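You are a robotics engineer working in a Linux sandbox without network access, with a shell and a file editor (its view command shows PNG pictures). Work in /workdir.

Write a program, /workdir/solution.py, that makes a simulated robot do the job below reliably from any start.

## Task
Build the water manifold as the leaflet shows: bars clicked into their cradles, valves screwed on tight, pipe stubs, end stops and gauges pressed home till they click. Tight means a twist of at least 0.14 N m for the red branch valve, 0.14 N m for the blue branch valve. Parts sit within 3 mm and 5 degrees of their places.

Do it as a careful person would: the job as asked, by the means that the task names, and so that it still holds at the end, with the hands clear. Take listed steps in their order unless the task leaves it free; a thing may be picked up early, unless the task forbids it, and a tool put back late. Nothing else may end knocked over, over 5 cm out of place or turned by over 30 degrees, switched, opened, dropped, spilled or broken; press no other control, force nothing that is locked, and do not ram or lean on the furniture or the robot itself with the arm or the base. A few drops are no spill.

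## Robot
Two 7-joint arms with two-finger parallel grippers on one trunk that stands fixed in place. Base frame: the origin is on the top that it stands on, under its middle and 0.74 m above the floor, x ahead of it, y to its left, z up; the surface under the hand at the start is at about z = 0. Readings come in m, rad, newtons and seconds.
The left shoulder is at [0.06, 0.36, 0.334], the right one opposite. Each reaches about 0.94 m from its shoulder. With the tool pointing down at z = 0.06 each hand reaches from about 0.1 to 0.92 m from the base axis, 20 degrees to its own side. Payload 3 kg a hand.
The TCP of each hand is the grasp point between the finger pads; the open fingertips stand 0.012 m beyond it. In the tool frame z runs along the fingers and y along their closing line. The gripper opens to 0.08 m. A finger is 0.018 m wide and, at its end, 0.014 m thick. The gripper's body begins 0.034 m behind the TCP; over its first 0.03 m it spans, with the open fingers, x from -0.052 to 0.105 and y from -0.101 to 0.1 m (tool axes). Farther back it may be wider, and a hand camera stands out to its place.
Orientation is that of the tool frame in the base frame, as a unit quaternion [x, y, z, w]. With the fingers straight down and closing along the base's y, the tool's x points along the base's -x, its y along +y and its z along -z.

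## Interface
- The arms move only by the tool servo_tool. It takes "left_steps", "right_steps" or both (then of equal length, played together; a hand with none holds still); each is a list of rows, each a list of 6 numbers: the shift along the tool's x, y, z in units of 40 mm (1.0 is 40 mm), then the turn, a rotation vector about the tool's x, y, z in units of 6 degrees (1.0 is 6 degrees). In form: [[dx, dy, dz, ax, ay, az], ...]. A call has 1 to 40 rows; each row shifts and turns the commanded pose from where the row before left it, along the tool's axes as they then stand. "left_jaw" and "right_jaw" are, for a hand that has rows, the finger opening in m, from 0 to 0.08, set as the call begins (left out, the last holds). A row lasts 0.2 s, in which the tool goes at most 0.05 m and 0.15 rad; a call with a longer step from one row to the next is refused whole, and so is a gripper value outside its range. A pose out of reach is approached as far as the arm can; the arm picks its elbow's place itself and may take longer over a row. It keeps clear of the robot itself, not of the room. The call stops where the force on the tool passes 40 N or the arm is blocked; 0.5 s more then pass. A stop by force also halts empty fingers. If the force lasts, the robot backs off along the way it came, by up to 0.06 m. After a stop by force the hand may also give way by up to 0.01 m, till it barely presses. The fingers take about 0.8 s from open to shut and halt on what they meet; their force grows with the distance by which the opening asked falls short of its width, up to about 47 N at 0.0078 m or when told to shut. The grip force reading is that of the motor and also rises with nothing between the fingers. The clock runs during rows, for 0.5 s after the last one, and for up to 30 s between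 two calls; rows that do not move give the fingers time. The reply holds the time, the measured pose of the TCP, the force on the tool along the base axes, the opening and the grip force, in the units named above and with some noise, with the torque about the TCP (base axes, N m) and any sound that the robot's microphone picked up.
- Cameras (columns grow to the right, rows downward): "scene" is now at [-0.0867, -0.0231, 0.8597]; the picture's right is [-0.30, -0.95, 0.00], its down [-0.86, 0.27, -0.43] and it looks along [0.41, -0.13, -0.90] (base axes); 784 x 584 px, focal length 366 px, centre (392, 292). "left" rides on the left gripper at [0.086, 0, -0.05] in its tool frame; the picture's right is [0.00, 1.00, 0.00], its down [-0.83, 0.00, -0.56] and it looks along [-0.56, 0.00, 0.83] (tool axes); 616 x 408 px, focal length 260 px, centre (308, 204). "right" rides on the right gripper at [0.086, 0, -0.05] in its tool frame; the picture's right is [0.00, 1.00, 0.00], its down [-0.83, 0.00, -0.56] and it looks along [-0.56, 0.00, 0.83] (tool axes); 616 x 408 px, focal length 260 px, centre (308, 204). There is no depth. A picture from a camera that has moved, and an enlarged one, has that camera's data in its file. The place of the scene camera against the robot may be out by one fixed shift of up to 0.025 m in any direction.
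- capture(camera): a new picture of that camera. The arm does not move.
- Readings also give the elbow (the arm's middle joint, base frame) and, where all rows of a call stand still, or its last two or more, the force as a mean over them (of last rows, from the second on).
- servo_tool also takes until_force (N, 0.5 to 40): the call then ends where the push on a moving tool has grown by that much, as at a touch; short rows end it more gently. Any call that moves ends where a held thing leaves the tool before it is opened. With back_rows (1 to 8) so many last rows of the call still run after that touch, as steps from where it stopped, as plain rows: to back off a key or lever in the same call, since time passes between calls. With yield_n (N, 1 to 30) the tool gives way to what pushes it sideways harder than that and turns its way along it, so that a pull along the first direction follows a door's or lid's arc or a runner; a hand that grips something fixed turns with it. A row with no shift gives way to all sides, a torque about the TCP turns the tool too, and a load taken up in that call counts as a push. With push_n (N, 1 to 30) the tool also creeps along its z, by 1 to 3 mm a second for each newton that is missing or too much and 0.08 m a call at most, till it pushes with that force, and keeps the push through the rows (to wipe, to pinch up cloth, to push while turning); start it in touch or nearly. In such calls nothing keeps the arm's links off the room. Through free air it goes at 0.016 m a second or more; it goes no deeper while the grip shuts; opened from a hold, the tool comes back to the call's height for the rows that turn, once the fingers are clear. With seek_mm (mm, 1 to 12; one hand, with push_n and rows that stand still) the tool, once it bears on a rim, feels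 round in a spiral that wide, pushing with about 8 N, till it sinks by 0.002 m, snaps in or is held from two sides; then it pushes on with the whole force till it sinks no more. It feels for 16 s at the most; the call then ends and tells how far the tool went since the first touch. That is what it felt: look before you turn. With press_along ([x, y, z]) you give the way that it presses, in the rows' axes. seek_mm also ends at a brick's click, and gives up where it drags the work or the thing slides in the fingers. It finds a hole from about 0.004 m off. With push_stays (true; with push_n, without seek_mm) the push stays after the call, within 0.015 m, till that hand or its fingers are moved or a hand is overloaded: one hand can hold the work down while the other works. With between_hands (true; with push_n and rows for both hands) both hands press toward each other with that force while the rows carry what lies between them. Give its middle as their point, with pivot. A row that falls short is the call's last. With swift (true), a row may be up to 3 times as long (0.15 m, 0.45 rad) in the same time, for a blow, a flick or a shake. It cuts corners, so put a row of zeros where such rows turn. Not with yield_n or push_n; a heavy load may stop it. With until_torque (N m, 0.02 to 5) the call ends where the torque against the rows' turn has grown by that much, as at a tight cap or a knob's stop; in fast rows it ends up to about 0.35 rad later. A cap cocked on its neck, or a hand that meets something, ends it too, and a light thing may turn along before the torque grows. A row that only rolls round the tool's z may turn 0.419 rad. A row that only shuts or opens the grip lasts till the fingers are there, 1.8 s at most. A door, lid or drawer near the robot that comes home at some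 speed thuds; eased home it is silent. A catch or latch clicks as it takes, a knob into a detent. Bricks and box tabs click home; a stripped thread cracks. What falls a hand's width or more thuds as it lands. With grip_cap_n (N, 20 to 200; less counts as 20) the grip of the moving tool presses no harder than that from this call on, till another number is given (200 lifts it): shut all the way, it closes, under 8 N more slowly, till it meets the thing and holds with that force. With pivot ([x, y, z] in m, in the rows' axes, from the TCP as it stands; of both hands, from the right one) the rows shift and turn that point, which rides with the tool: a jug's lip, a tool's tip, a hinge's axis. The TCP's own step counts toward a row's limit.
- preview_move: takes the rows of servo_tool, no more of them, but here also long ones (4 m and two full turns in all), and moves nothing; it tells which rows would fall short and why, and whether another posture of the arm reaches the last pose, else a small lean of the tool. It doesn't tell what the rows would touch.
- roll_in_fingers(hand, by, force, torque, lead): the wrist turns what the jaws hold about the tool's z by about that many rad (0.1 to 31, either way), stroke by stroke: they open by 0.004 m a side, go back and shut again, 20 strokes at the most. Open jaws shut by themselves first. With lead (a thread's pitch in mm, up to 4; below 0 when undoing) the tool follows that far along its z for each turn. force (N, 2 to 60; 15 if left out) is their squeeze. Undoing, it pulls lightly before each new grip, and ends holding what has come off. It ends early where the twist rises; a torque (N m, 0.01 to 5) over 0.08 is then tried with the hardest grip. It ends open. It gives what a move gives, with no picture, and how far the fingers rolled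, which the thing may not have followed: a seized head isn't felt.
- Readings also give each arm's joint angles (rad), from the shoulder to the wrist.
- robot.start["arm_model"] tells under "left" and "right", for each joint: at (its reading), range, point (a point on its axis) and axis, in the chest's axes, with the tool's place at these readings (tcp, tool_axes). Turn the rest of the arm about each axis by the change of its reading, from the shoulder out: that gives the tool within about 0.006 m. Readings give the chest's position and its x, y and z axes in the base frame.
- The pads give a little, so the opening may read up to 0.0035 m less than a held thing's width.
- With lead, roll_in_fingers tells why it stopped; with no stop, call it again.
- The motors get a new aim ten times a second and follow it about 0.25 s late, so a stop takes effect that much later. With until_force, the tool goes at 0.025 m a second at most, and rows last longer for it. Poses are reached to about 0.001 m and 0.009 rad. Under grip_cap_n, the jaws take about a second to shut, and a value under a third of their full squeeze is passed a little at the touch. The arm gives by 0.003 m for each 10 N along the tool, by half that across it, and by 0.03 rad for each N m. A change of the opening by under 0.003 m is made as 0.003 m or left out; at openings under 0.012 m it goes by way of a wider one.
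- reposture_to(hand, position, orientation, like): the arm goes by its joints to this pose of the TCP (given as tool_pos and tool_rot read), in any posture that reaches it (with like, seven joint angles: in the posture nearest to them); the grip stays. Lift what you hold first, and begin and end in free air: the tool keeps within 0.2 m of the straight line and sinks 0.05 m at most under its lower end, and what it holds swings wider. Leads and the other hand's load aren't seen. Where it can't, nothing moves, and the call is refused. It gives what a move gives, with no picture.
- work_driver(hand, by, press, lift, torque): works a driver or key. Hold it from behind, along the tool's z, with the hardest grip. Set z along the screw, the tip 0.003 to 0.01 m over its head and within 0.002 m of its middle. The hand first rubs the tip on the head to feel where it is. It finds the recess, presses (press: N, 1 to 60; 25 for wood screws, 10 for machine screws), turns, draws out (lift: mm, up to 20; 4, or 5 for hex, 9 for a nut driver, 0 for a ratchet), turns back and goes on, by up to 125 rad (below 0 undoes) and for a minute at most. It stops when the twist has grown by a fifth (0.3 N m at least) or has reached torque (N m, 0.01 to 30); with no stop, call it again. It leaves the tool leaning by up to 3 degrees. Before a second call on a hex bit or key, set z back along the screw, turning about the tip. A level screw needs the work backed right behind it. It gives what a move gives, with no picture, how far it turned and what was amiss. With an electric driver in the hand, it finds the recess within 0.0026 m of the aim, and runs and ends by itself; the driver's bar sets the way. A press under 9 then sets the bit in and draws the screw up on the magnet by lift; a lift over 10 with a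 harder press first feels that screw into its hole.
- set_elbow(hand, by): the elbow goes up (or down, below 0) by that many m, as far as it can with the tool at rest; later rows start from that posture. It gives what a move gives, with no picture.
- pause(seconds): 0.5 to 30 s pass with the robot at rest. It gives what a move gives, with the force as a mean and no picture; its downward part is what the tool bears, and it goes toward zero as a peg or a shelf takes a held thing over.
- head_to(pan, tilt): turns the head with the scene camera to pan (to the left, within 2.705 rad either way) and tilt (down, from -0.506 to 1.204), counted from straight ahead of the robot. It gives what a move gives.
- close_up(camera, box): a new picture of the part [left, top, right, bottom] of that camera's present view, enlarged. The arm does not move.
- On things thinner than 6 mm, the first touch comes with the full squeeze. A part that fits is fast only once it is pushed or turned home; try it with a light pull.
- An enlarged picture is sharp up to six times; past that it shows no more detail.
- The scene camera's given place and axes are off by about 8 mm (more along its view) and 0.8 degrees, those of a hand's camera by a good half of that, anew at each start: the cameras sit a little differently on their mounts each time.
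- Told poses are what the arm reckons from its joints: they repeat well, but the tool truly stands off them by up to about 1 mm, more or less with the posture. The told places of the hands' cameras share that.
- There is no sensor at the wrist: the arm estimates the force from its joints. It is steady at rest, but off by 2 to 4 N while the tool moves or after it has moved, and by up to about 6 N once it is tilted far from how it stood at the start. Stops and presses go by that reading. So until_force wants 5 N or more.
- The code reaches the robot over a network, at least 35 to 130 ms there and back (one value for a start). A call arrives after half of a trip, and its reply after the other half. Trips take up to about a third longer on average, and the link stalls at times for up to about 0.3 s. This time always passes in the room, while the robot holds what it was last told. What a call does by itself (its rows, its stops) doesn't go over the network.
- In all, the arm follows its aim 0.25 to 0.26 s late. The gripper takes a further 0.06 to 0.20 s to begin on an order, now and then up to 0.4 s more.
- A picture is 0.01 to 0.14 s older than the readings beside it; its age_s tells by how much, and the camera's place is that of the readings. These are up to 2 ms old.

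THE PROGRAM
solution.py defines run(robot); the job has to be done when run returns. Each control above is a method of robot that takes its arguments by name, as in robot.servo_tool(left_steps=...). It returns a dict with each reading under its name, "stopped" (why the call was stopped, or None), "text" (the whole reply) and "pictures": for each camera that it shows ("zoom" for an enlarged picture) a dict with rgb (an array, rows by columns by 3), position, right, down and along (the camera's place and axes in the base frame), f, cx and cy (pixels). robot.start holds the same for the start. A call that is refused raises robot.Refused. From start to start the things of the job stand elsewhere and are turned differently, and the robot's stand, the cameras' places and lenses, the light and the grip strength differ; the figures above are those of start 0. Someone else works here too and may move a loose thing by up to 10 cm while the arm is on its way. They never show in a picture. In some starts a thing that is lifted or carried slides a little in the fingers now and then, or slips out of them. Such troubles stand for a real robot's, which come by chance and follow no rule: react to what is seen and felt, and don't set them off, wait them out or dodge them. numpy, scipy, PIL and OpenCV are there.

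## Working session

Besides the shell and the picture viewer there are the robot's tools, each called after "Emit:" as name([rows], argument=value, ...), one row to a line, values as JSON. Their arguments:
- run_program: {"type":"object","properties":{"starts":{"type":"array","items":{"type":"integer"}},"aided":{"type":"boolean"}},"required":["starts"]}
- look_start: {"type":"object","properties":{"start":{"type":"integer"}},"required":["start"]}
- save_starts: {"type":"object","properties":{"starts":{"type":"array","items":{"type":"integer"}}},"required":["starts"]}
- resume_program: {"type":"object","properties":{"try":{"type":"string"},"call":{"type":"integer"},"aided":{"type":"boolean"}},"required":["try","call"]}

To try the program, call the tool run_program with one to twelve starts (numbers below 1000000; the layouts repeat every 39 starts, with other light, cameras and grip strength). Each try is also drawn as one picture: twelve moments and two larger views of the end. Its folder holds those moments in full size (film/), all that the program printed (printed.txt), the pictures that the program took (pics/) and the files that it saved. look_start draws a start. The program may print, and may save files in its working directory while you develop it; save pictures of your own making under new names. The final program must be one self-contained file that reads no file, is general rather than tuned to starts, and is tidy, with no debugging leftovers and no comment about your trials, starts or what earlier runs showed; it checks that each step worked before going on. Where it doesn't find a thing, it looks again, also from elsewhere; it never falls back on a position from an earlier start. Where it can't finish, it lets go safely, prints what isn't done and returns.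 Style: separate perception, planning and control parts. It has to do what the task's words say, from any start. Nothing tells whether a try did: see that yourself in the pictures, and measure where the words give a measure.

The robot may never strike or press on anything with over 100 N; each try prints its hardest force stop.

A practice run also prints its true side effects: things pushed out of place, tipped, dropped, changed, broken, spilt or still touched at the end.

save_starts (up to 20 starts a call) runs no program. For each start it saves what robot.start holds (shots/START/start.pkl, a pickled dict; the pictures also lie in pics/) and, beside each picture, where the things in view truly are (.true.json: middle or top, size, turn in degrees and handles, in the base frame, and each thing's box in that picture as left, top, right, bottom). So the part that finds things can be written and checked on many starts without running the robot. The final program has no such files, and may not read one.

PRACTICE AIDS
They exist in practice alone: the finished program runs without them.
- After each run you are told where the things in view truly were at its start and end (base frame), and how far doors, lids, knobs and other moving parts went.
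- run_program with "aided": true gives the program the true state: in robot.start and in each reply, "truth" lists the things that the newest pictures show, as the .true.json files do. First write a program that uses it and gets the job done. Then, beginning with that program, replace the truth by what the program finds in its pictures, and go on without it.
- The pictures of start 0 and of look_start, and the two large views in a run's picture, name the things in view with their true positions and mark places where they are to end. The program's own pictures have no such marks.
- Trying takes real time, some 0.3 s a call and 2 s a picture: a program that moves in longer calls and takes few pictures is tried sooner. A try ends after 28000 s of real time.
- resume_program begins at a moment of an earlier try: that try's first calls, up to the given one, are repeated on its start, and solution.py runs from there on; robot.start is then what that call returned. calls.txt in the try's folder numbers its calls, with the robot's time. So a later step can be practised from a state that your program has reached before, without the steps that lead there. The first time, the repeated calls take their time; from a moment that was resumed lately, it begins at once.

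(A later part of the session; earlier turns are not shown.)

```bash
cd /workdir && cat dev/t_rs2.py; cat dev/t_yaw.py; diff /tmp/src_041/70_skills.py src/70_skills.py
```

```text
from common import *
import re
for d in sorted(glob.glob('/workdir/runs/03[67]_start*')+glob.glob('/workdir/runs/04[1-9]_start*')):
    L=open(d+'/log.txt').read().split('\n');C=None;cur=None
    for l in L:
        if ' SCREW ' in l: cur=[]
        m=re.match(r'\s*[\d.]+ #(\d+)\s+valve ([\d.]+) (\[.*?\]) (\[.*\])',l)
        if m and cur is not None: cur.append((int(m[1]),eval(m[4])[2],eval(m[3])))
        if 'screwed' in l and cur and len(cur)>2:
            C=C or {c[0]:c for c in calls(d)};a,b=cur[-3][0],cur[-2][0];seq=[C[n] for n in range(a,b) if n in C and C[n][1]=='servo_tool']
            h='left' if 'left_steps' in seq[0][2] else 'right';i=[k for k,c in enumerate(seq) if c[2].get('grip_cap_n')==28][0];j=[k for k,c in enumerate(seq) if c[2].get('grip_cap_n')==200][0]
            F=lambda c:np.array(c[3].get(h+'_mean force',c[3][h+'_force']));z=lambda c:c[3][h+'_tool_pos'][2]*1e3
            zero=F(seq[i+3]);top=max(seq[i+4:j],key=lambda c:F(c)[2])
            print(d[-7:],a,h[0],'yaws',[c[1] for c in cur],'LATE' if cur[-1][1]-cur[-2][1]<-6 else '    ','push',(F(top)-zero).round(1),'abs',F(top)[2].round(1),'z grip %.1f up %.1f half %.1f down %.1f'%(z(seq[i]),z(seq[i+1]),z(seq[i+3]),z(top)),'w %.1f %.1f'%(seq[i][3][h+'_gripper_width']*1e3,top[3][h+'_gripper_width']*1e3),'dM',(np.array(top[3][h+'_moment'])-seq[i+3][3][h+'_moment']).round(2),cur[-3][2],cur[-2][2]);cur=None
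import sys,re,glob
for d in sorted(glob.glob('/workdir/runs/%s_start*'%sys.argv[1])):
    L=open(d+'/log.txt').read().split('\n');out=[];cur=None
    for l in L:
        if 'PLAN' in l and 'valve' in l and ' mount ' in l:
            cur=dict(lean=re.search(r'lean (\[.*?\])',l)[1],h=[],seek=0,v=[],pop=0,n=l.split()[1]);out.append(cur)
        elif 'PLAN' in l: cur=None
        elif cur is not None:
            if ' hold ' in l: cur['h'].append(float(l.rsplit(',',1)[1].strip(' ]')))
            if 'SEEK' in l: cur['seek']+=1
            if 'pop' in l: cur['pop']+=1
            if ' on: ' in l: cur['F']=l.split(' F ')[1]
            if re.search(r'#\d+\s+valve ',l): cur['v'].append(float(l.rsplit(',',1)[1].strip(' ]')))
            if 'screwed' in l: cur['t']=l.split('screwed')[1].split()[1]
    for c in out:
        if len(sys.argv)<3 or len(c['v'])>2 or c['v'] and abs(c['v'][0])>2: print(d.split('start')[1],c['n'],c['lean'],c['h'],'seek'*c['seek'],'POP'*c['pop'],c.get('F'),'yaws',c['v'],c.get('t'))
    print('   all first',[c['v'][0] for c in out if c['v']])
309c309
<         """The valve on its stud as the hand above sees it from both sides of its lever, and how well that fits."""
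---
>         """The valve on its stud, as the hand above sees it from both sides of its lever."""
322c322,324
<         return seen, agreement(seen, views, others)[0]
---
>         if agreement(seen, views, others)[0] < 0.15 and not self.place.turns:
>             raise Astray(valve)
>         return seen
334,338c336,345
<     def restart_thread(self, seen, turn):
<         """Lifts the valve off the start of its thread, and sets it on again turned clockwise by an angle."""
<         body, hand = self.body, self.hand
<         self.come_down(seen, min(self.back + max(-turn, 0), self.on - self.FLATS))
<         free = body.tool(hand)[:3, 3]
---
>     def askew(self, seen):
>         """By how much the lever has to turn clockwise to stand as the leaflet shows it."""
>         return wrap(heading(seen.pose[:3, 0]) - heading(self.valve.pose[:3, 0]))
> 
>     def restart_thread(self, seen):
>         """Backs the valve off the start of its thread, lifts it, and sets it on again with its lever right."""
>         body, hand, turn = self.body, self.hand, self.askew(seen) - self.OVERRUN
>         back_off = self.LEG + max(-turn, 0)
>         self.come_down(seen, min(self.back + back_off, self.on - self.FLATS))
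>         free, goal = body.tool(hand)[:3, 3], np.clip(self.angle + turn, self.back, self.on)
340,341c347,349
<         body.nudge(hand, (body.tool(hand)[:3, 3] - free) * (1, 1, 0) + self.RISE * EZ)
<         self.roll(np.clip(self.angle + turn, self.back, self.on) - self.angle, np.zeros(3))
---
>         self.roll(max(-back_off, self.back - self.angle), (body.tool(hand)[:3, 3] - free) * (1, 1, 0))
>         body.nudge(hand, self.RISE * EZ)
>         self.roll(goal - self.angle, np.zeros(3))
347a356,364
>         self.place.turns = 0.0
> 
>     def set_lever(self):
>         """Makes sure that a valve starts its thread with the lever right; gives it as it is then seen."""
>         for tries_left in (2, 1, 0):
>             seen = self.study()
>             if self.place.turns or abs(self.askew(seen) - self.OVERRUN) < 4 * DEG or not tries_left:
>                 return seen
>             self.restart_thread(seen)
349,350c366,367
<     def stroke(self):
<         """Grips the valve and turns it, following it down and sideways; gives the angle, and whether it's tight."""
---
>     def stroke(self, most):
>         """Grips the valve and turns it by up to an angle, following it; gives the angle, and whether it's tight."""
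352,353c369,371
<         free, sinks = body.tool(hand)[:3, 3], THREAD_PITCH * self.LEG / (2 * np.pi)
<         body.stay(hand, jaw=0.0, grip_cap_n=self.SQUEEZE)
---
>         free, leg = body.tool(hand)[:3, 3], np.copysign(self.LEG, most)
>         sinks = THREAD_PITCH * leg / (2 * np.pi)
>         body.stay(hand, jaw=0.0, grip_cap_n=self.SQUEEZE if most > 0 else 200)
355c373
<         while self.angle + self.LEG <= self.on and not tight:
---
>         while self.back <= self.angle + leg <= self.on and abs(self.angle - start) < abs(most) and not tight:
359c377
<             if self.roll(self.LEG, pulled - sinks * EZ):
---
>             if self.roll(leg, pulled - sinks * EZ):
361c379
<             tight = body.width(hand) > min(widths) + 0.5 * MM
---
>             tight = most > 0 and body.width(hand) > min(widths) + 0.5 * MM
365a384,395
>     def drive(self, seen, turns):
>         """Turns the valve so many times round, clockwise if above 0, or till it is tight."""
>         place, first = self.place, self.back if turns > 0 else self.on - self.FLATS
>         goal, place.tight, tight = place.turns + turns, False, False
>         self.come_down(seen, first)
>         while (goal - place.turns) * turns > 0 and not tight:
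>             self.roll(-((self.angle - first) // self.FLATS) * self.FLATS)
>             angle, tight = self.stroke(2 * np.pi * (goal - place.turns))
>             place.turns += angle / (2 * np.pi)
>         place.tight = tight and place.turns > THREAD_TURNS - 0.5
>         self.fitter.lift(self.hand, self.station.lift)
> 
367,368c397
<         """Sets the lever the way the leaflet shows it, and turns the valve down its thread and tight."""
<         place, turned, tight = self.place, 0.0, False
---
>         """Screws the valve tight. If the thread took late and the lever ends askew, it starts over."""
371,385c400,405
<             seen, score = self.study()
<             if score < 0.15 and not place.turns:
<                 raise Astray(self.valve)
<             turn = wrap(heading(seen.pose[:3, 0]) - heading(self.valve.pose[:3, 0])) - self.OVERRUN
<             if place.turns or abs(turn) < 4 * DEG or not tries_left:
<                 break
<             self.restart_thread(seen, turn)
<         self.come_down(seen, self.back)
<         while turned < 2 * np.pi * (THREAD_TURNS + 1) and not tight:
<             self.roll(-((self.angle - self.back) // self.FLATS) * self.FLATS)
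<             angle, tight = self.stroke()
<             turned += angle
<         self.fitter.lift(self.hand, self.station.lift)
<         place.turns += turned / (2 * np.pi)
<         place.tight = tight and place.turns > THREAD_TURNS - 0.5
---
>             self.drive(self.set_lever(), THREAD_TURNS + 1)
>             seen = self.study()
>             if not self.place.tight or abs(self.askew(seen)) < 4.5 * DEG or not tries_left:
>                 return
>             self.drive(seen, -THREAD_TURNS - 0.02)
>             self.restart_thread(self.study())
```

```bash
cd /workdir && sed -i "s#glob.glob('/workdir/runs/04\[1-9\]_start\*')#glob.glob('/workdir/runs/041_start*')#" dev/t_rs2.py && timeout 300 python3 dev/t_rs2.py; python3 dev/t_yaw.py 041 x; python3 dev/t_yaw.py 037 x
```

```text
start16 574 l yaws [6.6, -0.1, -1.2]      push [-2.3  4.4 13. ] abs 10.5 z grip 110.1 up 114.6 half 112.6 down 110.3 w 24.7 24.7 dM [0.12 0.01 0.  ] [0.3, -0.4, 5.9] [0.5, -0.4, 6.1]
start25 361 l yaws [3.5, -0.6, -2.0]      push [-0.2  2.9 12.6] abs 12.7 z grip 109.5 up 115.0 half 112.1 down 109.9 w 24.7 24.7 dM [0.06 0.03 0.09] [-0.3, -0.6, 6.1] [-0.2, -0.4, 6.3]
start33 771 r yaws [-4.0, -7.5, -7.6, -1.5]      push [-3.2 -0.8 13.3] abs 9.4 z grip 110.1 up 111.1 half 111.1 down 111.1 w 23.9 22.9 dM [-0.1   0.12 -0.03] [0.2, 0.3, 6.0] [0.3, 0.3, 5.7]
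start33 1310 l yaws [4.3, 0.6, -0.6]      push [-0.6  3.5 11.9] abs 12.2 z grip 109.9 up 114.7 half 112.3 down 110.0 w 24.8 24.8 dM [0.11 0.13 0.06] [-0.3, -0.2, 6.2] [-0.5, -0.3, 6.1]
start35 722 l yaws [3.7, 0.1, -3.5]      push [-0.7  2.3 12.5] abs 11.2 z grip 109.8 up 114.6 half 112.4 down 110.0 w 24.8 24.8 dM [ 0.04 -0.11 -0.1 ] [0.3, 0.7, 5.0] [-0.0, 0.7, 4.7]
start35 944 l yaws [-7.8, 7.3, 7.5, 5.5]      push [-1.1  3.  11.1] abs 10.1 z grip 110.2 up 114.2 half 112.2 down 110.6 w 23.7 22.9 dM [0.19 0.15 0.1 ] [-0.2, 0.9, 5.1] [-0.2, 0.8, 5.0]
_start6 315 l yaws [3.5, 0.8, -2.1]      push [-0.   2.1 11.4] abs 8.6 z grip 109.9 up 115.0 half 112.0 down 109.9 w 24.7 24.7 dM [0.08 0.33 0.04] [0.5, 0.1, 5.7] [0.6, -0.0, 5.7]
_start9 528 l yaws [3.7, -1.3, -4.2]      push [-1.   0.9 11.7] abs 10.3 z grip 109.7 up 114.4 half 112.2 down 110.1 w 24.8 24.8 dM [ 0.03 -0.08  0.05] [-0.4, -0.3, 6.4] [-0.5, -0.0, 6.2]
start39 332 l yaws [7.1, 1.3, 1.4]      push [-1.   1.2 11.2] abs 10.6 z grip 110.2 up 114.8 half 112.5 down 110.2 w 24.6 24.6 dM [ 0.04  0.01 -0.02] [-0.3, 0.3, 6.6] [-0.3, 0.3, 6.6]
start40 1090 l yaws [-5.8, 0.1, 1.2]      push [-1.5  2.2 10.7] abs 11.8 z grip 110.2 up 115.0 half 112.3 down 110.3 w 24.6 24.6 dM [-0.03  0.    0.07] [-0.9, -0.4, 6.1] [-0.6, -0.6, 5.9]
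start40 1307 l yaws [-4.8, 0.4, 1.6]      push [-1.2  2.4 11.5] abs 9.3 z grip 109.9 up 114.5 half 112.6 down 110.1 w 24.6 24.6 dM [ 0.01  0.   -0.06] [-0.6, -0.3, 5.8] [-0.5, -0.6, 5.9]
start41 719 r yaws [-3.6, -7.2, -7.0, -2.5]      push [-1.9 -2.8 12.1] abs 13.6 z grip 110.2 up 110.3 half 110.9 down 110.8 w 23.8 23.0 dM [-0.1   0.15 -0.02] [-0.2, -0.4, 5.4] [-0.3, -0.5, 5.4]
start41 896 l yaws [-5.8, -0.0, -2.1]      push [-0.3  1.9 12. ] abs 11.8 z grip 110.2 up 110.3 half 112.1 down 110.5 w 24.7 24.7 dM [ 0.05 -0.04  0.03] [-0.5, 0.2, 5.0] [-0.4, -0.2, 5.3]
start42 786 r yaws [-20.6, -0.5, -14.6] LATE push [-3.8 -1.1 10.9] abs 8.9 z grip 110.2 up 111.1 half 112.0 down 111.2 w 24.6 24.6 dM [ 0.04  0.05 -0.1 ] [0.7, -0.1, 5.9] [0.4, -0.1, 5.7]
start43 821 r yaws [-11.3, -7.4, -8.7, -24.1] LATE push [ 0.4 -2.3 12.3] abs 10.8 z grip 110.5 up 110.8 half 111.8 down 111.0 w 23.9 22.8 dM [-0.2  -0.01 -0.07] [-0.2, 0.0, 6.2] [-0.0, -0.1, 6.9]
start43 1026 r yaws [5.0, -6.7, -7.0, 4.0]      push [-1.1 -2.  12.8] abs 7.0 z grip 110.6 up 110.7 half 110.8 down 110.7 w 23.6 23.2 dM [-0.07  0.07  0.  ] [-0.7, -0.1, 6.7] [-0.9, 0.1, 6.6]
start49 621 l yaws [-4.7, 1.1, 1.5]      push [-0.3  0.7 12.4] abs 11.2 z grip 110.0 up 114.6 half 112.4 down 110.1 w 24.7 24.7 dM [0.14 0.   0.01] [0.5, -0.7, 6.1] [0.2, -0.6, 5.7]
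start49 1099 l yaws [-7.5, 8.3, 1.5, -6.8] LATE push [-0.1  1.7 11.8] abs 10.2 z grip 110.1 up 114.5 half 112.3 down 109.8 w 23.9 23.8 dM [-0.04  0.08  0.09] [-0.3, -0.3, 5.8] [-0.3, -0.0, 5.7]
start51 1175 l yaws [6.8, 1.5, -1.6]      push [-1.   4.6 11.5] abs 10.4 z grip 109.6 up 114.7 half 112.3 down 109.8 w 24.8 24.8 dM [-0.05  0.15 -0.01] [-0.7, 0.2, 6.8] [-0.4, 0.2, 6.6]
start54 379 r yaws [6.5, 1.3, -1.6]      push [-2.7 -1.  12.9] abs 11.4 z grip 110.1 up 114.7 half 111.6 down 110.3 w 24.8 24.8 dM [-0.21  0.13 -0.07] [0.1, -0.3, 6.1] [0.1, -0.3, 6.0]
start56 492 r yaws [-6.4, 0.3, -17.6] LATE push [-1.7 -1.6 13. ] abs 13.2 z grip 110.2 up 110.9 half 112.0 down 110.6 w 24.7 24.7 dM [-0.01  0.06 -0.02] [-0.0, -0.5, 6.2] [-0.2, -0.3, 6.4]
start56 1081 l yaws [-14.7, 0.1, -0.6]      push [-0.8  2.5 11.1] abs 9.7 z grip 109.9 up 110.0 half 112.2 down 110.0 w 24.7 24.7 dM [0.23 0.12 0.02] [-0.0, -0.3, 6.1] [0.1, -0.2, 6.1]
start56 1269 l yaws [-14.7, 0.4, 0.1]      push [-2.   0.8 10.6] abs 9.0 z grip 110.1 up 110.2 half 112.8 down 110.7 w 24.7 24.7 dM [0.05 0.07 0.06] [-0.1, -0.2, 6.4] [-0.1, -0.2, 6.5]
start56 1509 l yaws [9.4, 1.1, -1.5]      push [ 0.4  1.1 12.2] abs 11.0 z grip 109.6 up 114.5 half 112.4 down 110.2 w 24.7 24.7 dM [0.11 0.13 0.06] [-0.2, -0.2, 6.3] [-0.0, -0.2, 6.3]
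start57 376 l yaws [-3.7, 1.4, -1.4]      push [-0.8  1.  11.5] abs 9.4 z grip 109.7 up 109.7 half 112.6 down 110.0 w 24.6 24.6 dM [ 0.16 -0.06  0.01] [-0.5, -0.2, 5.0] [-0.4, -0.4, 5.2]
start61 572 l yaws [-15.4, 1.4, 0.5]      push [-0.3  2.7 11.1] abs 11.2 z grip 110.0 up 110.0 half 112.6 down 110.3 w 24.8 24.8 dM [ 0.07  0.04 -0.01] [0.4, 0.8, 5.2] [0.2, 0.7, 5.0]
start62 724 r yaws [-3.7, -7.3, -7.3, -2.8]      push [-1.3 -0.1 11.7] abs 8.8 z grip 110.9 up 113.4 half 111.8 down 110.9 w 24.0 22.8 dM [-0.07  0.12  0.1 ] [-0.2, -0.3, 7.1] [0.1, -0.1, 7.5]
start62 1281 l yaws [11.0, 1.1, 1.8]      push [-0.7  1.3 12.8] abs 11.6 z grip 109.5 up 115.2 half 112.6 down 110.1 w 24.7 24.7 dM [0.07 0.16 0.04] [-0.3, -0.7, 5.9] [0.2, -0.7, 6.2]
start68 927 l yaws [5.6, 2.5, -11.9] LATE push [-0.3  2.1 12.2] abs 10.8 z grip 110.3 up 114.7 half 111.9 down 110.3 w 23.9 23.6 dM [-0.19  0.3   0.06] [-1.0, -0.1, 6.0] [-0.7, -0.3, 6.3]
54 #334 [0.0, 0.0] [-0.4, 0.1] seek  [-1.2, -1.4, 6.3] yaws [6.5, 1.3, -1.6] 3.11
   all first [6.5, -1.1, -1.0, -1.2, 1.0, -1.1]
56 #279 [0.0, 0.0] [0.9, 0.2]   [-3.1, 1.4, 12.2] yaws [2.2, 1.3] 3.17
56 #447 [0.0, 0.0] [3.7, -0.0]   [-2.0, -2.5, 8.7] yaws [-6.4, 0.3, -17.6] 3.22
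56 #1032 [0.0, 0.0] [8.7, -0.2]   [-3.0, 4.0, 6.4] yaws [-14.7, 0.1, -0.6] 3.17
56 #1222 [0.0, 0.0] [8.5, -0.1]   [-3.9, 3.8, 7.4] yaws [-14.7, 0.4, 0.1] 3.17
56 #1462 [0.0, 0.0] [-4.9, 0.7] seek  [0.6, 0.5, 7.1] yaws [9.4, 1.1, -1.5] 3.11
   all first [2.2, -6.4, -0.4, -14.7, -14.7, 9.4]
57 #323 [0.0, 0.0] [-1.2, 0.5] seek POP [-2.3, -0.2, 6.5] yaws [-3.7, 1.4, -1.4] 3.06
57 #524 [0.0, 0.0] [0.8, 0.2]   [-2.8, 1.3, 7.5] yaws [2.1, 1.0] 3.17
57 #825 [0.0, 0.0] [-1.7, 1.7] seek  [0.4, 0.3, 8.2] yaws [3.1, 3.8] 3.11
57 #994 [0.0, 0.0] [-7.9, -0.0]   [-3.3, 4.9, 6.2] yaws [4.7, 1.9] 3.17
57 #1194 [15.0, 15.0] [0.6, -3.0]   [-4.8, 1.2, 14.9] yaws [-2.4, -2.1] 3.17
   all first [-3.7, 2.1, 0.1, 3.1, 4.7, -2.4]
59 #821 [15.0, 15.0] [1.0, -3.2]   [-6.0, 3.1, 9.8] yaws [-3.0, -2.6] 3.17
59 #1228 [0.0, 0.0] [1.0, 0.6]   [1.2, 0.2, 8.1] yaws [2.4, 2.3] 3.06
   all first [0.1, -0.3, 0.6, -3.0, -0.2, 2.4]
60 #269 [0.0, 0.0] [3.9, 2.2]   [-8.5, 4.7, 14.9] yaws [2.7, 3.5] 3.06
60 #434 [0.0, 0.0] [0.5, -0.8]   [0.8, -0.6, 6.7] yaws [3.2, -0.2] 3.17
60 #1118 [0.0, 0.0] [-1.1, 0.5]   [-6.4, -1.3, 12.0] yaws [4.5, 1.9] 3.06
   all first [2.7, 3.2, -0.2, -2.0, 0.5, 4.5]
61 #520 [0.0, 0.0] [0.9, -2.4] seek  [-1.2, -1.1, 8.1] yaws [-15.4, 1.4, 0.5] 3.17
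61 #1074 [0.0, 0.0] [-12.6, 0.0]   [-2.1, 4.7, 8.8] yaws [4.6, 1.4] 3.17
61 #1276 [0.0, 0.0] [1.3, 0.4]   [-0.4, 3.6, 9.7] yaws [2.9, 3.2] 3.0
   all first [1.8, -15.4, -1.1, -1.4, 4.6, 2.9]
62 #656 [0.0, 0.0] [2.7, 0.1]  POP [-2.2, -2.8, 6.6] yaws [-3.7, -7.3, -7.3, -2.8] 3.06
62 #858 [15.0, 15.0] [1.0, 0.1]   [0.1, 4.1, 6.5] yaws [2.4, 2.1] 3.17
62 #1235 [0.0, 0.0] [-11.8, 0.3]   [-5.8, 3.0, 12.3] yaws [11.0, 1.1, 1.8] 3.11
   all first [0.6, 1.8, -3.7, 2.4, -1.9, 11.0]
63 #867 [0.0, 0.0] [-2.9, 1.4]   [-7.4, 0.6, 18.9] yaws [2.4, 2.1] 3.11
   all first [1.7, 0.7, 0.9, 2.4, 1.6, 2.0]
66 #1170 [0.0, 0.0] [-5.6, 0.2]   [-6.4, 2.1, 6.6] yaws [3.5, 1.2] 3.17
   all first [-0.1, 0.6, 0.6, -1.2, 0.2, 3.5]
   all first [1.5, -0.6, -0.2, -1.8, 0.6, 1.6]
68 #510 [0.0, 0.0] [-6.9, 0.3]   [-7.5, 1.3, 9.4] yaws [3.7, 2.1] 3.0
68 #875 [0.0, 0.0] [-4.5, -0.1]   [-3.5, 2.6, 6.4] yaws [5.6, 2.5, -11.9] 3.17
68 #1232 [0.0, 0.0] [-4.5, 1.1]   [-4.6, 3.1, 9.1] yaws [3.7, 2.1] 3.17
   all first [-0.2, 3.7, 0.3, 5.6, 1.3, 3.7]
69 #283 [0.0, 0.0] [-3.6, 1.6]   [-2.2, 3.8, 6.3] yaws [2.5, 2.8] 3.0
   all first [2.5, -0.9, -1.4, 0.2, 0.6, -0.8]
39 #283 [0.0, 0.0] [4.7, 7.9]   [-3.2, -0.1, 11.7] yaws [7.1, 1.3, 1.4] 3.0
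39 #475 [0.0, 0.0] [0.2, 0.4]   [-3.8, -2.9, 11.9] yaws [3.2, 2.5] 3.0
39 #645 [0.0, 0.0] [-5.9, 0.5]   [-2.1, 0.9, 9.3] yaws [2.6, 0.4] 3.17
39 #782 [0.0, 0.0] [-3.7, -0.0]   [-2.7, 2.0, 7.0] yaws [-2.6, -3.0] 3.17
39 #972 [0.0, 0.0] [5.9, 1.2]   [-3.2, 3.2, 8.5] yaws [2.6, 2.3] 3.0
39 #1168 [0.0, 0.0] [4.3, -0.1]   [-7.2, -2.1, 11.0] yaws [-2.1, -0.7] 3.06
   all first [7.1, 3.2, 2.6, -2.6, 2.6, -2.1]
40 #333 [0.0, 0.0] [0.6, 0.3]   [-1.0, -0.1, 9.5] yaws [3.8, 1.4] 3.17
40 #1041 [0.0, 0.0] [5.3, -3.0] seek  [-0.7, 0.8, 6.3] yaws [-5.8, 0.1, 1.2] 3.17
40 #1256 [0.0, 0.0] [2.6, -1.0]   [1.6, 2.9, 9.3] yaws [-4.8, 0.4, 1.6] 3.17
   all first [3.8, -1.3, -0.7, 2.0, -5.8, -4.8]
41 #286 [0.0, 0.0] [-1.9, 0.2] seek  [0.0, -1.6, 7.0] yaws [-2.3, -2.0] 3.17
41 #457 [0.0, 0.0] [-1.2, -0.2] seek  [-0.0, 0.4, 6.3] yaws [-2.6, -2.0] 3.17
41 #647 [0.0, 0.0] [-1.3, -0.1]   [-1.8, -3.5, 9.5] yaws [-3.6, -7.2, -7.0, -2.5] 3.06
41 #836 [0.0, 0.0] [-0.5, -0.3] seek  [0.5, 2.1, 7.4] yaws [-5.8, -0.0, -2.1] 3.06
41 #1064 [0.0, 0.0] [-1.6, 0.8]   [-4.8, 2.2, 6.8] yaws [3.4, 0.9] 3.06
41 #1269 [0.0, 0.0] [-1.7, 1.0]   [1.7, -2.4, 6.3] yaws [-2.3, -2.2] 3.17
   all first [-2.3, -2.6, -3.6, -5.8, 3.4, -2.3]
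42 #532 [0.0, 0.0] [-3.3, 1.6]   [-5.6, 2.0, 10.1] yaws [2.5, 2.5] 3.0
42 #735 [0.0, 0.0] [4.3, -1.3] seek POP [0.5, -1.0, 6.6] yaws [-20.6, -0.5, -14.6] 3.22
42 #933 [0.0, 0.0] [-3.2, 1.4]   [-1.7, 5.9, 7.8] yaws [2.2, 1.6] 3.11
42 #1327 [15.0, 15.0] [1.4, -0.9] seek  [1.0, 0.7, 7.6] yaws [-2.4, 1.1] 3.11
   all first [1.8, 2.5, -20.6, 2.2, 2.0, -2.4]
43 #743 [0.0, 0.0] [13.6, -1.6]   [-3.1, -6.2, 8.3] yaws [-11.3, -7.4, -8.7, -24.1] 3.22
43 #945 [15.0, 15.0] [-0.8, -0.1] seek  [-0.7, -0.0, 8.4] yaws [5.0, -6.7, -7.0, 4.0] 3.11
43 #1484 [0.0, 0.0] [-0.7, 3.3]   [-6.3, 5.6, 17.0] yaws [3.2, 3.0] 3.17
   all first [0.6, 1.7, -11.3, 5.0, -0.4, 3.2]
44 #602 [0.0, 0.0] [-1.3, 0.0]   [-1.2, -4.1, 12.5] yaws [-2.8, -1.1] 3.17
44 #942 [0.0, 0.0] [2.0, -3.1]   [-0.0, 3.0, 7.5] yaws [-2.2, -2.2] 3.17
   all first [0.8, -2.8, -0.5, -2.2, -1.1, -0.9]
46 #483 [0.0, 0.0] [-2.9, -0.2]   [-0.3, -1.2, 10.0] yaws [2.1, -0.3] 3.17
46 #682 [0.0, 0.0] [-3.8, 0.2] seek  [-1.2, 0.2, 8.2] yaws [4.0, 0.9] 3.17
46 #999 [0.0, 0.0] [-0.9, -1.1]   [-3.1, 2.5, 9.2] yaws [-2.1, -1.9] 3.17
   all first [0.3, 2.1, 4.0, 0.2, -2.1, -0.8]
   all first []
49 #570 [0.0, 0.0] [2.5, -0.1]   [-3.3, 4.0, 13.4] yaws [-4.7, 1.1, 1.5] 3.0
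49 #880 [0.0, 0.0] [-1.9, 0.3]  POP [-3.2, -3.5, 10.9] yaws [-2.1, -2.2] 3.17
49 #1022 [0.0, 0.0] [0.7, -0.1]   [-0.3, 8.4, 7.2] yaws [-7.5, 8.3, 1.5, -6.8] 3.11
49 #1442 [0.0, 0.0] [-6.2, 0.1]   [-4.7, 4.4, 6.6] yaws [2.4, 0.0] 3.0
   all first [0.4, -4.7, -2.1, -7.5, -1.9, 2.4]
50 #963 [0.0, 0.0] [0.4, -0.7]   [-3.5, 4.4, 6.1] yaws [-2.3, -1.4] 3.11
50 #1156 [0.0, 0.0] [0.6, 0.8]   [-4.0, 3.4, 6.9] yaws [3.1, 1.2] 3.11
   all first [0.6, -1.0, -1.4, -1.9, -2.3, 3.1]
51 #289 [0.0, 0.0] [-3.8, -0.1]   [-2.2, -4.3, 12.5] yaws [3.7, 2.1] 3.17
51 #464 [0.0, 0.0] [-2.4, -0.2]   [-6.6, -4.9, 14.7] yaws [3.7, 1.6] 3.17
51 #632 [0.0, 0.0] [-1.2, -0.6]   [-0.9, -3.4, 8.4] yaws [-2.6, -2.6] 3.06
51 #772 [0.0, 0.0] [0.7, 1.3]   [-2.7, 3.6, 9.7] yaws [2.1, 1.5] 3.17
51 #1129 [0.0, 0.0] [-8.2, -0.8]   [-5.2, 5.0, 9.6] yaws [6.8, 1.5, -1.6] 3.11
   all first [3.7, 3.7, -2.6, 2.1, 1.0, 6.8]
   all first [-1.6, 1.2, 0.9]
```

```bash
cd /workdir && cat dev/cl.py; python3 dev/cl.py 042 63 336 366 | cut -c1-220; python3 dev/cl.py 042 63 506 590 | cut -c1-220
```

```text
import sys,pickle,numpy as np
from scipy.spatial.transform import Rotation as R
f=open('/workdir/runs/%s_start%s/calls.pkl'%(sys.argv[1],sys.argv[2]),'rb');a,b=map(int,sys.argv[3:5])
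while 1:
    try: n,name,k,r=pickle.load(f)
    except Exception: break
    if a<=n<=b:
        h=k.get('hand') or ('left' if 'left_steps' in k else 'right' if 'right_steps' in k else None)
        if h is None: continue
        Rm=R.from_quat(r[h+'_tool_rot']).as_matrix();rows=np.array(k.get(h+'_steps',[[0]*6]));mv=Rm@rows[:,:3].sum(0)*40
        o={x.split('_')[-1] if 'jaw' in x else x:round(y,3) for x,y in k.items() if isinstance(y,(int,float))}
        print(n,'%.1f'%r['t'],name[:3],'mv',mv.round(1),'rz %.0f'%(rows[:,5].sum()*6),o or '','->',(np.array(r[h+'_tool_pos'])*1e3).round(1),'F',np.round(r.get(h+'_mean force',r[h+'_force']),0),'M',np.round(r[h+'_moment'],2),'w%.1f'%(r[h+'_gripper_width']*1e3),r.get('heard') or '','STOP' if r['stopped'] else '')
337 471.5 ser mv [0. 0. 0.] rz 32  -> [ 362.  -329.5  160.7] F [-1. -1. -1.] M [ 0.01  0.04 -0.23] w36.0  
338 474.0 ser mv [  0.3   0.3 -50. ] rz -0 {'until_force': 9} -> [ 363.1 -330.   109.9] F [-1. -2.  1.] M [ 0.    0.   -0.04] w36.0  
339 475.2 ser mv [-0.  0.  0.] rz 0  -> [ 362.9 -330.   110.1] F [-1. -2.  1.] M [ 0.    0.   -0.04] w36.0  
340 476.6 ser mv [0. 0. 0.] rz 0 {'grip_cap_n': 28, 'jaw': 0.0} -> [ 362.9 -330.   110. ] F [-1. -2.  1.] M [ 0.01  0.02 -0.04] w24.7  
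341 478.2 ser mv [0. 0. 0.] rz -20  -> [ 362.9 -329.6  110.1] F [-0. -2.  3.] M [ 0.27  0.07 -0.04] w22.8  
342 480.0 ser mv [0. 0. 7.] rz 0  -> [ 362.9 -329.5  116.2] F [-2. -2.  0.] M [ 0.17 -0.2  -0.3 ] w22.8  
343 481.4 ser mv [0. 0. 0.] rz 23  -> [ 362.  -330.   116.9] F [-2. -1. -1.] M [ 0.06 -0.18 -0.22] w22.8  
344 482.9 ser mv [ 0.   0.  -3.5] rz 0  -> [ 362.2 -330.3  113.4] F [-1. -1.  0.] M [-0.03 -0.09 -0.08] w22.8  
345 484.3 ser mv [ 0.   0.  -2.7] rz 0  -> [ 362.7 -330.3  110.3] F [-1. -1.  0.] M [ 0.1  -0.19 -0.15] w22.8  
346 485.7 ser mv [-0.  -0.  -2.7] rz 0  -> [ 362.7 -330.3  110.2] F [-2.  1.  5.] M [ 0.11 -0.16 -0.15] w22.8  
347 487.1 ser mv [-0.1  0.2 -1.8] rz 0  -> [ 362.7 -330.4  110.2] F [-3.  3.  8.] M [ 0.15 -0.16 -0.15] w22.8  
348 488.4 ser mv [-0.2  0.4 -1. ] rz 0  -> [ 362.7 -330.4  110.2] F [-1.  1.  9.] M [ 0.18 -0.17 -0.17] w22.8  
349 489.8 ser mv [-0.   0.2 -0.8] rz 0  -> [ 362.7 -330.3  110.2] F [-2. -1. 11.] M [ 0.19 -0.15 -0.16] w22.8  
350 491.2 ser mv [-0.1  0.  -0.6] rz 0  -> [ 362.7 -330.3  110.2] F [-2. -1. 11.] M [ 0.19 -0.18 -0.16] w22.8  
351 492.5 ser mv [-0.1  0.  -0.6] rz 0  -> [ 362.7 -330.3  110.2] F [-2.  0. 12.] M [ 0.18 -0.16 -0.15] w22.8  
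352 493.9 ser mv [-0.1  0.1  0.7] rz 0  -> [ 362.7 -330.3  110.2] F [-2. -1. 11.] M [ 0.16 -0.17 -0.15] w22.8  
353 495.3 ser mv [-0.1  0.   0.5] rz 0  -> [ 362.7 -330.3  110.2] F [-2. -1. 11.] M [ 0.13 -0.15 -0.16] w22.8  
354 496.6 ser mv [-0.1  0.   0.5] rz 0  -> [ 362.7 -330.4  110.2] F [-1.  1.  9.] M [ 0.1  -0.15 -0.17] w22.8  
355 498.0 ser mv [-0.   0.3  0.4] rz 0  -> [ 362.7 -330.3  110.3] F [ 1. -4.  8.] M [ 0.1  -0.19 -0.22] w22.8  
356 499.4 ser mv [0. 0. 0.] rz 0 {'grip_cap_n': 200, 'jaw': 0.036} -> [ 362.7 -330.2  110.1] F [-1. -1.  1.] M [ 0.06 -0.25 -0.23] w36.0  
357 500.9 ser mv [-0.1  0.2 50. ] rz 0  -> [ 361.5 -328.5  155.4] F [-1. -2. -1.] M [ 0.04 -0.08 -0.15] w36.0  
358 501.9 ser mv [0. 0. 0.] rz 36  -> [ 361.6 -328.9  155.4] F [-1. -1.  0.] M [ 0.09  0.04 -0.18] w36.0  
362 504.6 ser mv [0. 0. 0.] rz -70  -> [ 361.2 -328.7  154.9] F [-1. -0.  1.] M [ 0.18 -0.21 -0.26] w36.0  
366 507.2 ser mv [0. 0. 0.] rz 57  -> [ 361.4 -328.6  155. ] F [-0. -1.  1.] M [ 0.01  0.11 -0.23] w36.0  
507 685.9 ser mv [0. 0. 0.] rz 276  -> [ 362.3 -330.4  163.7] F [-1. -1.  1.] M [ 0.02 -0.05 -0.32] w36.0  
508 688.5 ser mv [ -0.6  -0.2 -50. ] rz -0 {'until_force': 9} -> [ 361.5 -330.1  113.8] F [-2. -1.  1.] M [ 0.06 -0.12 -0.06] w36.0  
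509 689.6 ser mv [-0.  0. -0.] rz 0  -> [ 361.8 -330.1  113.9] F [-2. -1.  1.] M [ 0.06 -0.11 -0.06] w36.0  
510 691.2 ser mv [ 0.  -0.  -3.9] rz 0  -> [ 361.7 -330.2  110.4] F [-2. -1.  1.] M [ 0.17 -0.16 -0.27] w36.0  
511 692.0 ser mv [0. 0. 0.] rz 0  -> [ 361.7 -330.2  110.4] F [-2. -1.  1.] M [ 0.16 -0.17 -0.27] w36.0  
512 693.1 ser mv [0. 0. 0.] rz 0 {'grip_cap_n': 200, 'jaw': 0.0} -> [ 362.  -330.   110.4] F [-1. -0.  1.] M [ 0.18 -0.16 -0.29] w24.5  
513 694.5 ser mv [ 0.  -0.  -1.5] rz 0  -> [ 362.  -330.1  110.4] F [-2.  5.  5.] M [ 0.18 -0.1  -0.3 ] w24.5  
514 695.7 ser mv [0.2 0.2 0.1] rz -20  -> [ 362.2 -330.2  109.9] F [0. 0. 5.] M [ 0.15 -0.15  0.02] w23.0  
515 696.8 ser mv [ 0.2 -0.   0.1] rz -20  -> [ 362.4 -330.1  110.1] F [-0.  0.  4.] M [ 0.12 -0.07 -0.17] w22.8  
516 698.0 ser mv [0.2 0.2 0.1] rz -20  -> [ 362.4 -329.9  110.2] F [-1.  2.  5.] M [-0.01 -0.1  -0.07] w22.8  
517 699.2 ser mv [-0.1  0.2  0.1] rz -20  -> [ 362.4 -329.7  110.3] F [0. 0. 5.] M [-0.01  0.15 -0.1 ] w22.8  
518 700.3 ser mv [-0.1  0.2  0.1] rz -20  -> [ 362.5 -329.5  110.2] F [ 2. -2.  4.] M [ 0.24 -0.08 -0.2 ] w22.8  
519 701.5 ser mv [0.  0.2 0.1] rz -20  -> [ 362.4 -329.5  110.2] F [-0.  1.  6.] M [ 0.06 -0.11 -0.16] w22.8  
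520 702.7 ser mv [-0.1 -0.   0.1] rz -20  -> [ 362.2 -329.4  110.3] F [-0.  1.  6.] M [-0.02  0.06 -0.06] w22.8  
521 703.8 ser mv [-0.2  0.   0.1] rz -20  -> [ 362.  -329.4  110.4] F [-1.  0.  5.] M [ 0.08  0.   -0.16] w22.8  
522 705.0 ser mv [-0.2 -0.1  0.1] rz -20  -> [ 361.8 -329.7  110.7] F [-0.  0.  6.] M [ 0.12  0.02 -0.17] w22.8  
523 706.2 ser mv [-0.1 -0.4  0.1] rz -20  -> [ 361.6 -329.8  110.8] F [0. 1. 4.] M [ 0.07 -0.05 -0.18] w22.8  
524 707.3 ser mv [-0.2 -0.2  0.1] rz -20  -> [ 361.5 -329.9  110.9] F [-1.  0.  5.] M [ 0.17 -0.08 -0.2 ] w22.8  
525 708.5 ser mv [-0.1 -0.1  0.1] rz -20  -> [ 361.5 -330.2  111. ] F [-1. -1.  5.] M [ 0.3  -0.23 -0.14] w22.8  
526 709.7 ser mv [ 0.1 -0.3  0.1] rz -20  -> [ 361.4 -330.5  111.1] F [1. 0. 6.] M [ 0.33  0.03 -0.15] w22.8  
527 710.8 ser mv [ 0.  -0.3  0.1] rz -20  -> [ 361.5 -330.6  111.2] F [-2.  1.  6.] M [ 0.18 -0.06 -0.15] w22.8  
528 712.2 ser mv [0. 0. 0.] rz 0 {'grip_cap_n': 200, 'jaw': 0.036} -> [ 361.4 -330.6  111.1] F [-1. -2.  1.] M [ 0.13 -0.09 -0.14] w35.8  
529 713.6 ser mv [-0.  -0.   0.3] rz 0  -> [ 361.8 -330.6  109.2] F [-1. -2.  2.] M [ 0.27 -0.18 -0.22] w35.8  
530 717.0 ser mv [0. 0. 0.] rz 300  -> [ 361.3 -331.1  109.5] F [-1. -0.  0.] M [-0.04 -0.08 -0.14] w35.8  
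531 718.1 ser mv [0. 0. 0.] rz 0 {'grip_cap_n': 200, 'jaw': 0.0} -> [ 362.3 -330.8  109.3] F [ 0. -1.  0.] M [ 0.14 -0.18 -0.24] w24.0  
532 719.5 ser mv [ 0.   0.  -1.5] rz 0  -> [ 362.3 -330.8  109.3] F [1. 2. 4.] M [ 0.19 -0.16 -0.26] w24.0  
533 720.7 ser mv [0.8 0.6 0.1] rz -20  -> [ 362.3 -330.6  109.3] F [-1.  2.  4.] M [ 0.08  0.07 -0.18] w24.0  
534 721.8 ser mv [-0.1  0.2  0.1] rz -20  -> [ 362.4 -330.4  109.4] F [ 2. -2.  2.] M [ 0.05 -0.12 -0.09] w24.0  
535 723.0 ser mv [0.  0.2 0.1] rz -20  -> [ 362.5 -330.2  109.5] F [ 2. -3.  4.] M [ 0.26 -0.15 -0.25] w24.0  
536 724.2 ser mv [0.  0.2 0.1] rz -20  -> [ 362.3 -330.   109.5] F [ 1. -1.  4.] M [-0.04 -0.06 -0.06] w24.0  
537 725.3 ser mv [-0.3  0.1  0.1] rz -20  -> [ 362.3 -329.8  109.6] F [ 1. -2.  4.] M [ 0.05  0.02 -0.37] w24.0  
538 726.5 ser mv [-0.1  0.2  0.1] rz -20  -> [ 362.2 -329.6  109.7] F [ 2. -4.  4.] M [ 0.21  0.06 -0.32] w24.0  
539 727.7 ser mv [-0.2  0.2  0.1] rz -20  -> [ 362.  -329.5  109.8] F [-1. -1.  7.] M [ 0.2  -0.08 -0.08] w24.0  
540 728.8 ser mv [-0.2  0.   0.1] rz -20  -> [ 362.2 -329.4  110. ] F [-0. -0.  7.] M [ 0.13  0.04 -0.29] w24.0  
541 730.0 ser mv [0.2 0.2 0.1] rz -20  -> [ 361.9 -329.4  110.1] F [ 0. -1.  4.] M [ 0.25 -0.03 -0.08] w24.0  
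542 731.2 ser mv [-0.3 -0.1  0.1] rz -20  -> [ 361.7 -329.5  110.2] F [ 1. -1.  6.] M [ 0.2  -0.12 -0.23] w24.0  
543 732.3 ser mv [-0.2 -0.2  0.1] rz -20  -> [ 361.3 -329.5  110.1] F [ 0. -1.  5.] M [ 0.21 -0.14 -0.16] w24.0  
544 733.5 ser mv [-0.4 -0.1  0.1] rz -20  -> [ 361.2 -329.7  110.2] F [ 0. -0.  4.] M [ 0.08 -0.01 -0.26] w24.0  
545 734.7 ser mv [-0.  -0.2  0.1] rz -20  -> [ 361.1 -329.9  110.3] F [ 0. -2.  5.] M [ 0.15 -0.18 -0.29] w24.0  
546 735.9 ser mv [-0.  -0.2  0.1] rz -20  -> [ 361.5 -330.3  110.4] F [ 2. -2.  6.] M [ 0.31  0.07 -0.15] w24.0  
547 737.0 ser mv [ 0.5 -0.2  0.1] rz -20  -> [ 361.6 -330.4  110.5] F [-0. -2.  4.] M [ 0.39 -0.07 -0.19] w24.0  
548 738.4 ser mv [0. 0. 0.] rz 0 {'grip_cap_n': 200, 'jaw': 0.036} -> [ 361.7 -330.4  110.4] F [-1. -2. -0.] M [ 0.29 -0.14 -0.2 ] w36.0  
549 739.8 ser mv [-0.   0.   0.2] rz 0  -> [ 360.6 -329.9  107.7] F [-0. -2.  0.] M [ 0.11 -0.01 -0.2 ] w36.0  
550 743.1 ser mv [0. 0. 0.] rz 300  -> [ 360.5 -330.1  107.7] F [-1. -1. -0.] M [ 0.14 -0.07 -0.13] w36.0  
551 744.1 ser mv [0. 0. 0.] rz 0 {'grip_cap_n': 200, 'jaw': 0.0} -> [ 361.8 -329.8  107.6] F [ 0. -2. -1.] M [ 0.15 -0.21 -0.03] w24.5  
552 745.5 ser mv [-0.   0.  -1.5] rz 0  -> [ 361.8 -329.8  107.6] F [ 1. -0.  1.] M [ 0.18 -0.18 -0.04] w24.5  
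553 746.6 ser mv [1.1 0.7 0.1] rz -20  -> [ 361.8 -329.9  107.7] F [-1.  2.  4.] M [-0.11  0.12 -0.33] w24.5  
554 747.8 ser mv [ 0.  -0.1  0.1] rz -20  -> [ 361.8 -330.   107.9] F [-1.  4.  5.] M [-0.34 -0.01 -0.14] w24.5  
555 749.0 ser mv [ 0.  -0.1  0.1] rz -20  -> [ 361.7 -330.   108. ] F [-1.  1.  4.] M [ 0.16 -0.11 -0.22] w24.5  
556 750.1 ser mv [-0.1 -0.   0.1] rz -20  -> [ 361.7 -330.   108.1] F [-1.  1.  4.] M [ 0.11  0.   -0.08] w24.5  
557 751.3 ser mv [-0.  -0.   0.1] rz -20  -> [ 361.9 -330.1  108.2] F [-2.  0.  5.] M [ 0.02 -0.03 -0.14] w24.5  
558 752.5 ser mv [ 0.2 -0.   0.1] rz -20  -> [ 361.9 -330.1  108.3] F [-1. -2.  4.] M [ 0.16  0.02 -0.08] w24.5  
559 753.6 ser mv [0.  0.  0.1] rz -20  -> [ 361.9 -330.1  108.4] F [ 1. -1.  4.] M [ 0.07  0.09 -0.24] w24.5  
560 754.8 ser mv [ 0.  -0.   0.1] rz -20  -> [ 361.9 -330.1  108.5] F [-1. -2.  5.] M [ 0.17 -0.21 -0.08] w24.5  
561 756.0 ser mv [0.  0.  0.1] rz -20  -> [ 362.  -330.1  108.6] F [-2. -2.  4.] M [ 0.09 -0.12 -0.24] w24.5  
562 757.2 ser mv [0.1 0.  0.1] rz -20  -> [ 362.  -330.1  108.7] F [-3.  0.  7.] M [ 0.05 -0.01 -0.11] w24.5  
563 758.3 ser mv [0.  0.  0.1] rz -20  -> [ 362.  -330.   108.7] F [-1.  1.  4.] M [-0.09 -0.02 -0.23] w24.5  
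564 759.5 ser mv [-0.   0.1  0.1] rz -20  -> [ 362.1 -330.   108.8] F [-2. -1.  6.] M [ 0.06 -0.09 -0.24] w24.5  
565 760.7 ser mv [0.1 0.  0.1] rz -20  -> [ 362.1 -329.9  108.9] F [-1. -0.  6.] M [ 0.07 -0.08 -0.27] w24.5  
566 761.8 ser mv [-0.   0.1  0.1] rz -20  -> [ 362.1 -329.9  109. ] F [-2.  2.  6.] M [ 0.07 -0.03 -0.17] w24.5  
567 763.0 ser mv [-0.  -0.   0.1] rz -20  -> [ 362.1 -329.9  109.1] F [-2.  2.  7.] M [ 0.17 -0.15 -0.12] w24.5  
568 764.4 ser mv [0. 0. 0.] rz 0 {'grip_cap_n': 200, 'jaw': 0.036} -> [ 362.  -329.8  109. ] F [-2. -1.  1.] M [ 0.13 -0.16 -0.14] w36.5  
569 765.8 ser mv [-0.   0.   0.2] rz 0  -> [ 362.  -329.9  105.8] F [-1. -1.  1.] M [ 0.19 -0.03 -0.19] w36.5  
570 769.1 ser mv [0. 0. 0.] rz 300  -> [ 362.9 -329.8  106.8] F [-0. -1.  2.] M [ 0.12 -0.03 -0.16] w36.5  
571 770.1 ser mv [0. 0. 0.] rz 0 {'grip_cap_n': 200, 'jaw': 0.0} -> [ 362.  -329.9  106.5] F [-2.  0.  2.] M [-0.12 -0.12 -0.29] w24.5  
572 771.5 ser mv [ 0.  -0.  -1.5] rz 0  -> [ 362.  -330.   106.5] F [-2.  1.  6.] M [-0.07 -0.11 -0.29] w24.5  
573 772.6 ser mv [-0.8 -0.5  0.1] rz -20  -> [ 362.  -330.   106.6] F [-4.  1.  6.] M [ 0.01 -0.19 -0.09] w24.5  
574 773.8 ser mv [0.  0.  0.1] rz -20  -> [ 361.9 -330.   106.7] F [-2.  0.  5.] M [ 0.17  0.1  -0.22] w24.5  
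575 775.0 ser mv [-0.1 -0.   0.1] rz -20  -> [ 361.9 -330.1  106.8] F [-4.  1.  4.] M [ 0.15 -0.15 -0.13] w24.5  
576 776.1 ser mv [ 0.  -0.1  0.1] rz -20  -> [ 361.8 -330.1  106.9] F [-2.  0.  5.] M [ 0.35  0.05 -0.23] w24.5  
577 777.3 ser mv [-0.1 -0.   0.1] rz -20  -> [ 361.8 -330.2  107. ] F [-4.  2.  6.] M [ 0.16 -0.24 -0.07] w24.5  
578 778.5 ser mv [ 0.  -0.1  0.1] rz -20  -> [ 361.8 -330.2  107. ] F [-2.  1.  5.] M [ 0.13  0.02 -0.19] w24.5  
579 779.6 ser mv [ 0.  -0.   0.1] rz -20  -> [ 361.8 -330.2  107.1] F [-2.  0.  5.] M [ 0.21 -0.11 -0.19] w24.5  
580 780.8 ser mv [0.  0.  0.1] rz -20  -> [ 361.9 -330.2  107.2] F [-3.  0.  6.] M [ 0.14  0.04 -0.24] w24.5  
581 782.0 ser mv [0.1 0.  0.1] rz -20  -> [ 361.9 -330.3  107.3] F [-2.  2.  5.] M [ 0.15 -0.04 -0.3 ] w24.5  
582 783.1 ser mv [ 0.  -0.1  0.1] rz -20  -> [ 362.  -330.2  107.4] F [-2.  0.  7.] M [ 0.23 -0.07 -0.09] w24.5  
583 784.3 ser mv [0.1 0.1 0.1] rz -20  -> [ 362.  -330.1  107.5] F [-1. -1.  6.] M [ 0.05 -0.09 -0.2 ] w24.5  
584 785.7 ser mv [0. 0. 0.] rz 0 {'grip_cap_n': 200, 'jaw': 0.036} -> [ 362.1 -330.1  107.3] F [-1. -0.  1.] M [-0.03 -0.11 -0.18] w36.5  
585 787.1 ser mv [-0.   0.   0.6] rz 0  -> [ 362.1 -330.1  105.6] F [-1. -1.  2.] M [ 0.01 -0.1  -0.23] w36.5  
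586 788.6 ser mv [-0.1  0.  50. ] rz 0  -> [ 361.7 -329.4  154.5] F [-2. -1. -1.] M [ 0.09 -0.16 -0.23] w36.5  
587 789.4 ser mv [0. 0. 0.] rz -6  -> [ 361.7 -329.5  154.8] F [-1. -1.  1.] M [ 0.15  0.08 -0.15] w36.5  
```

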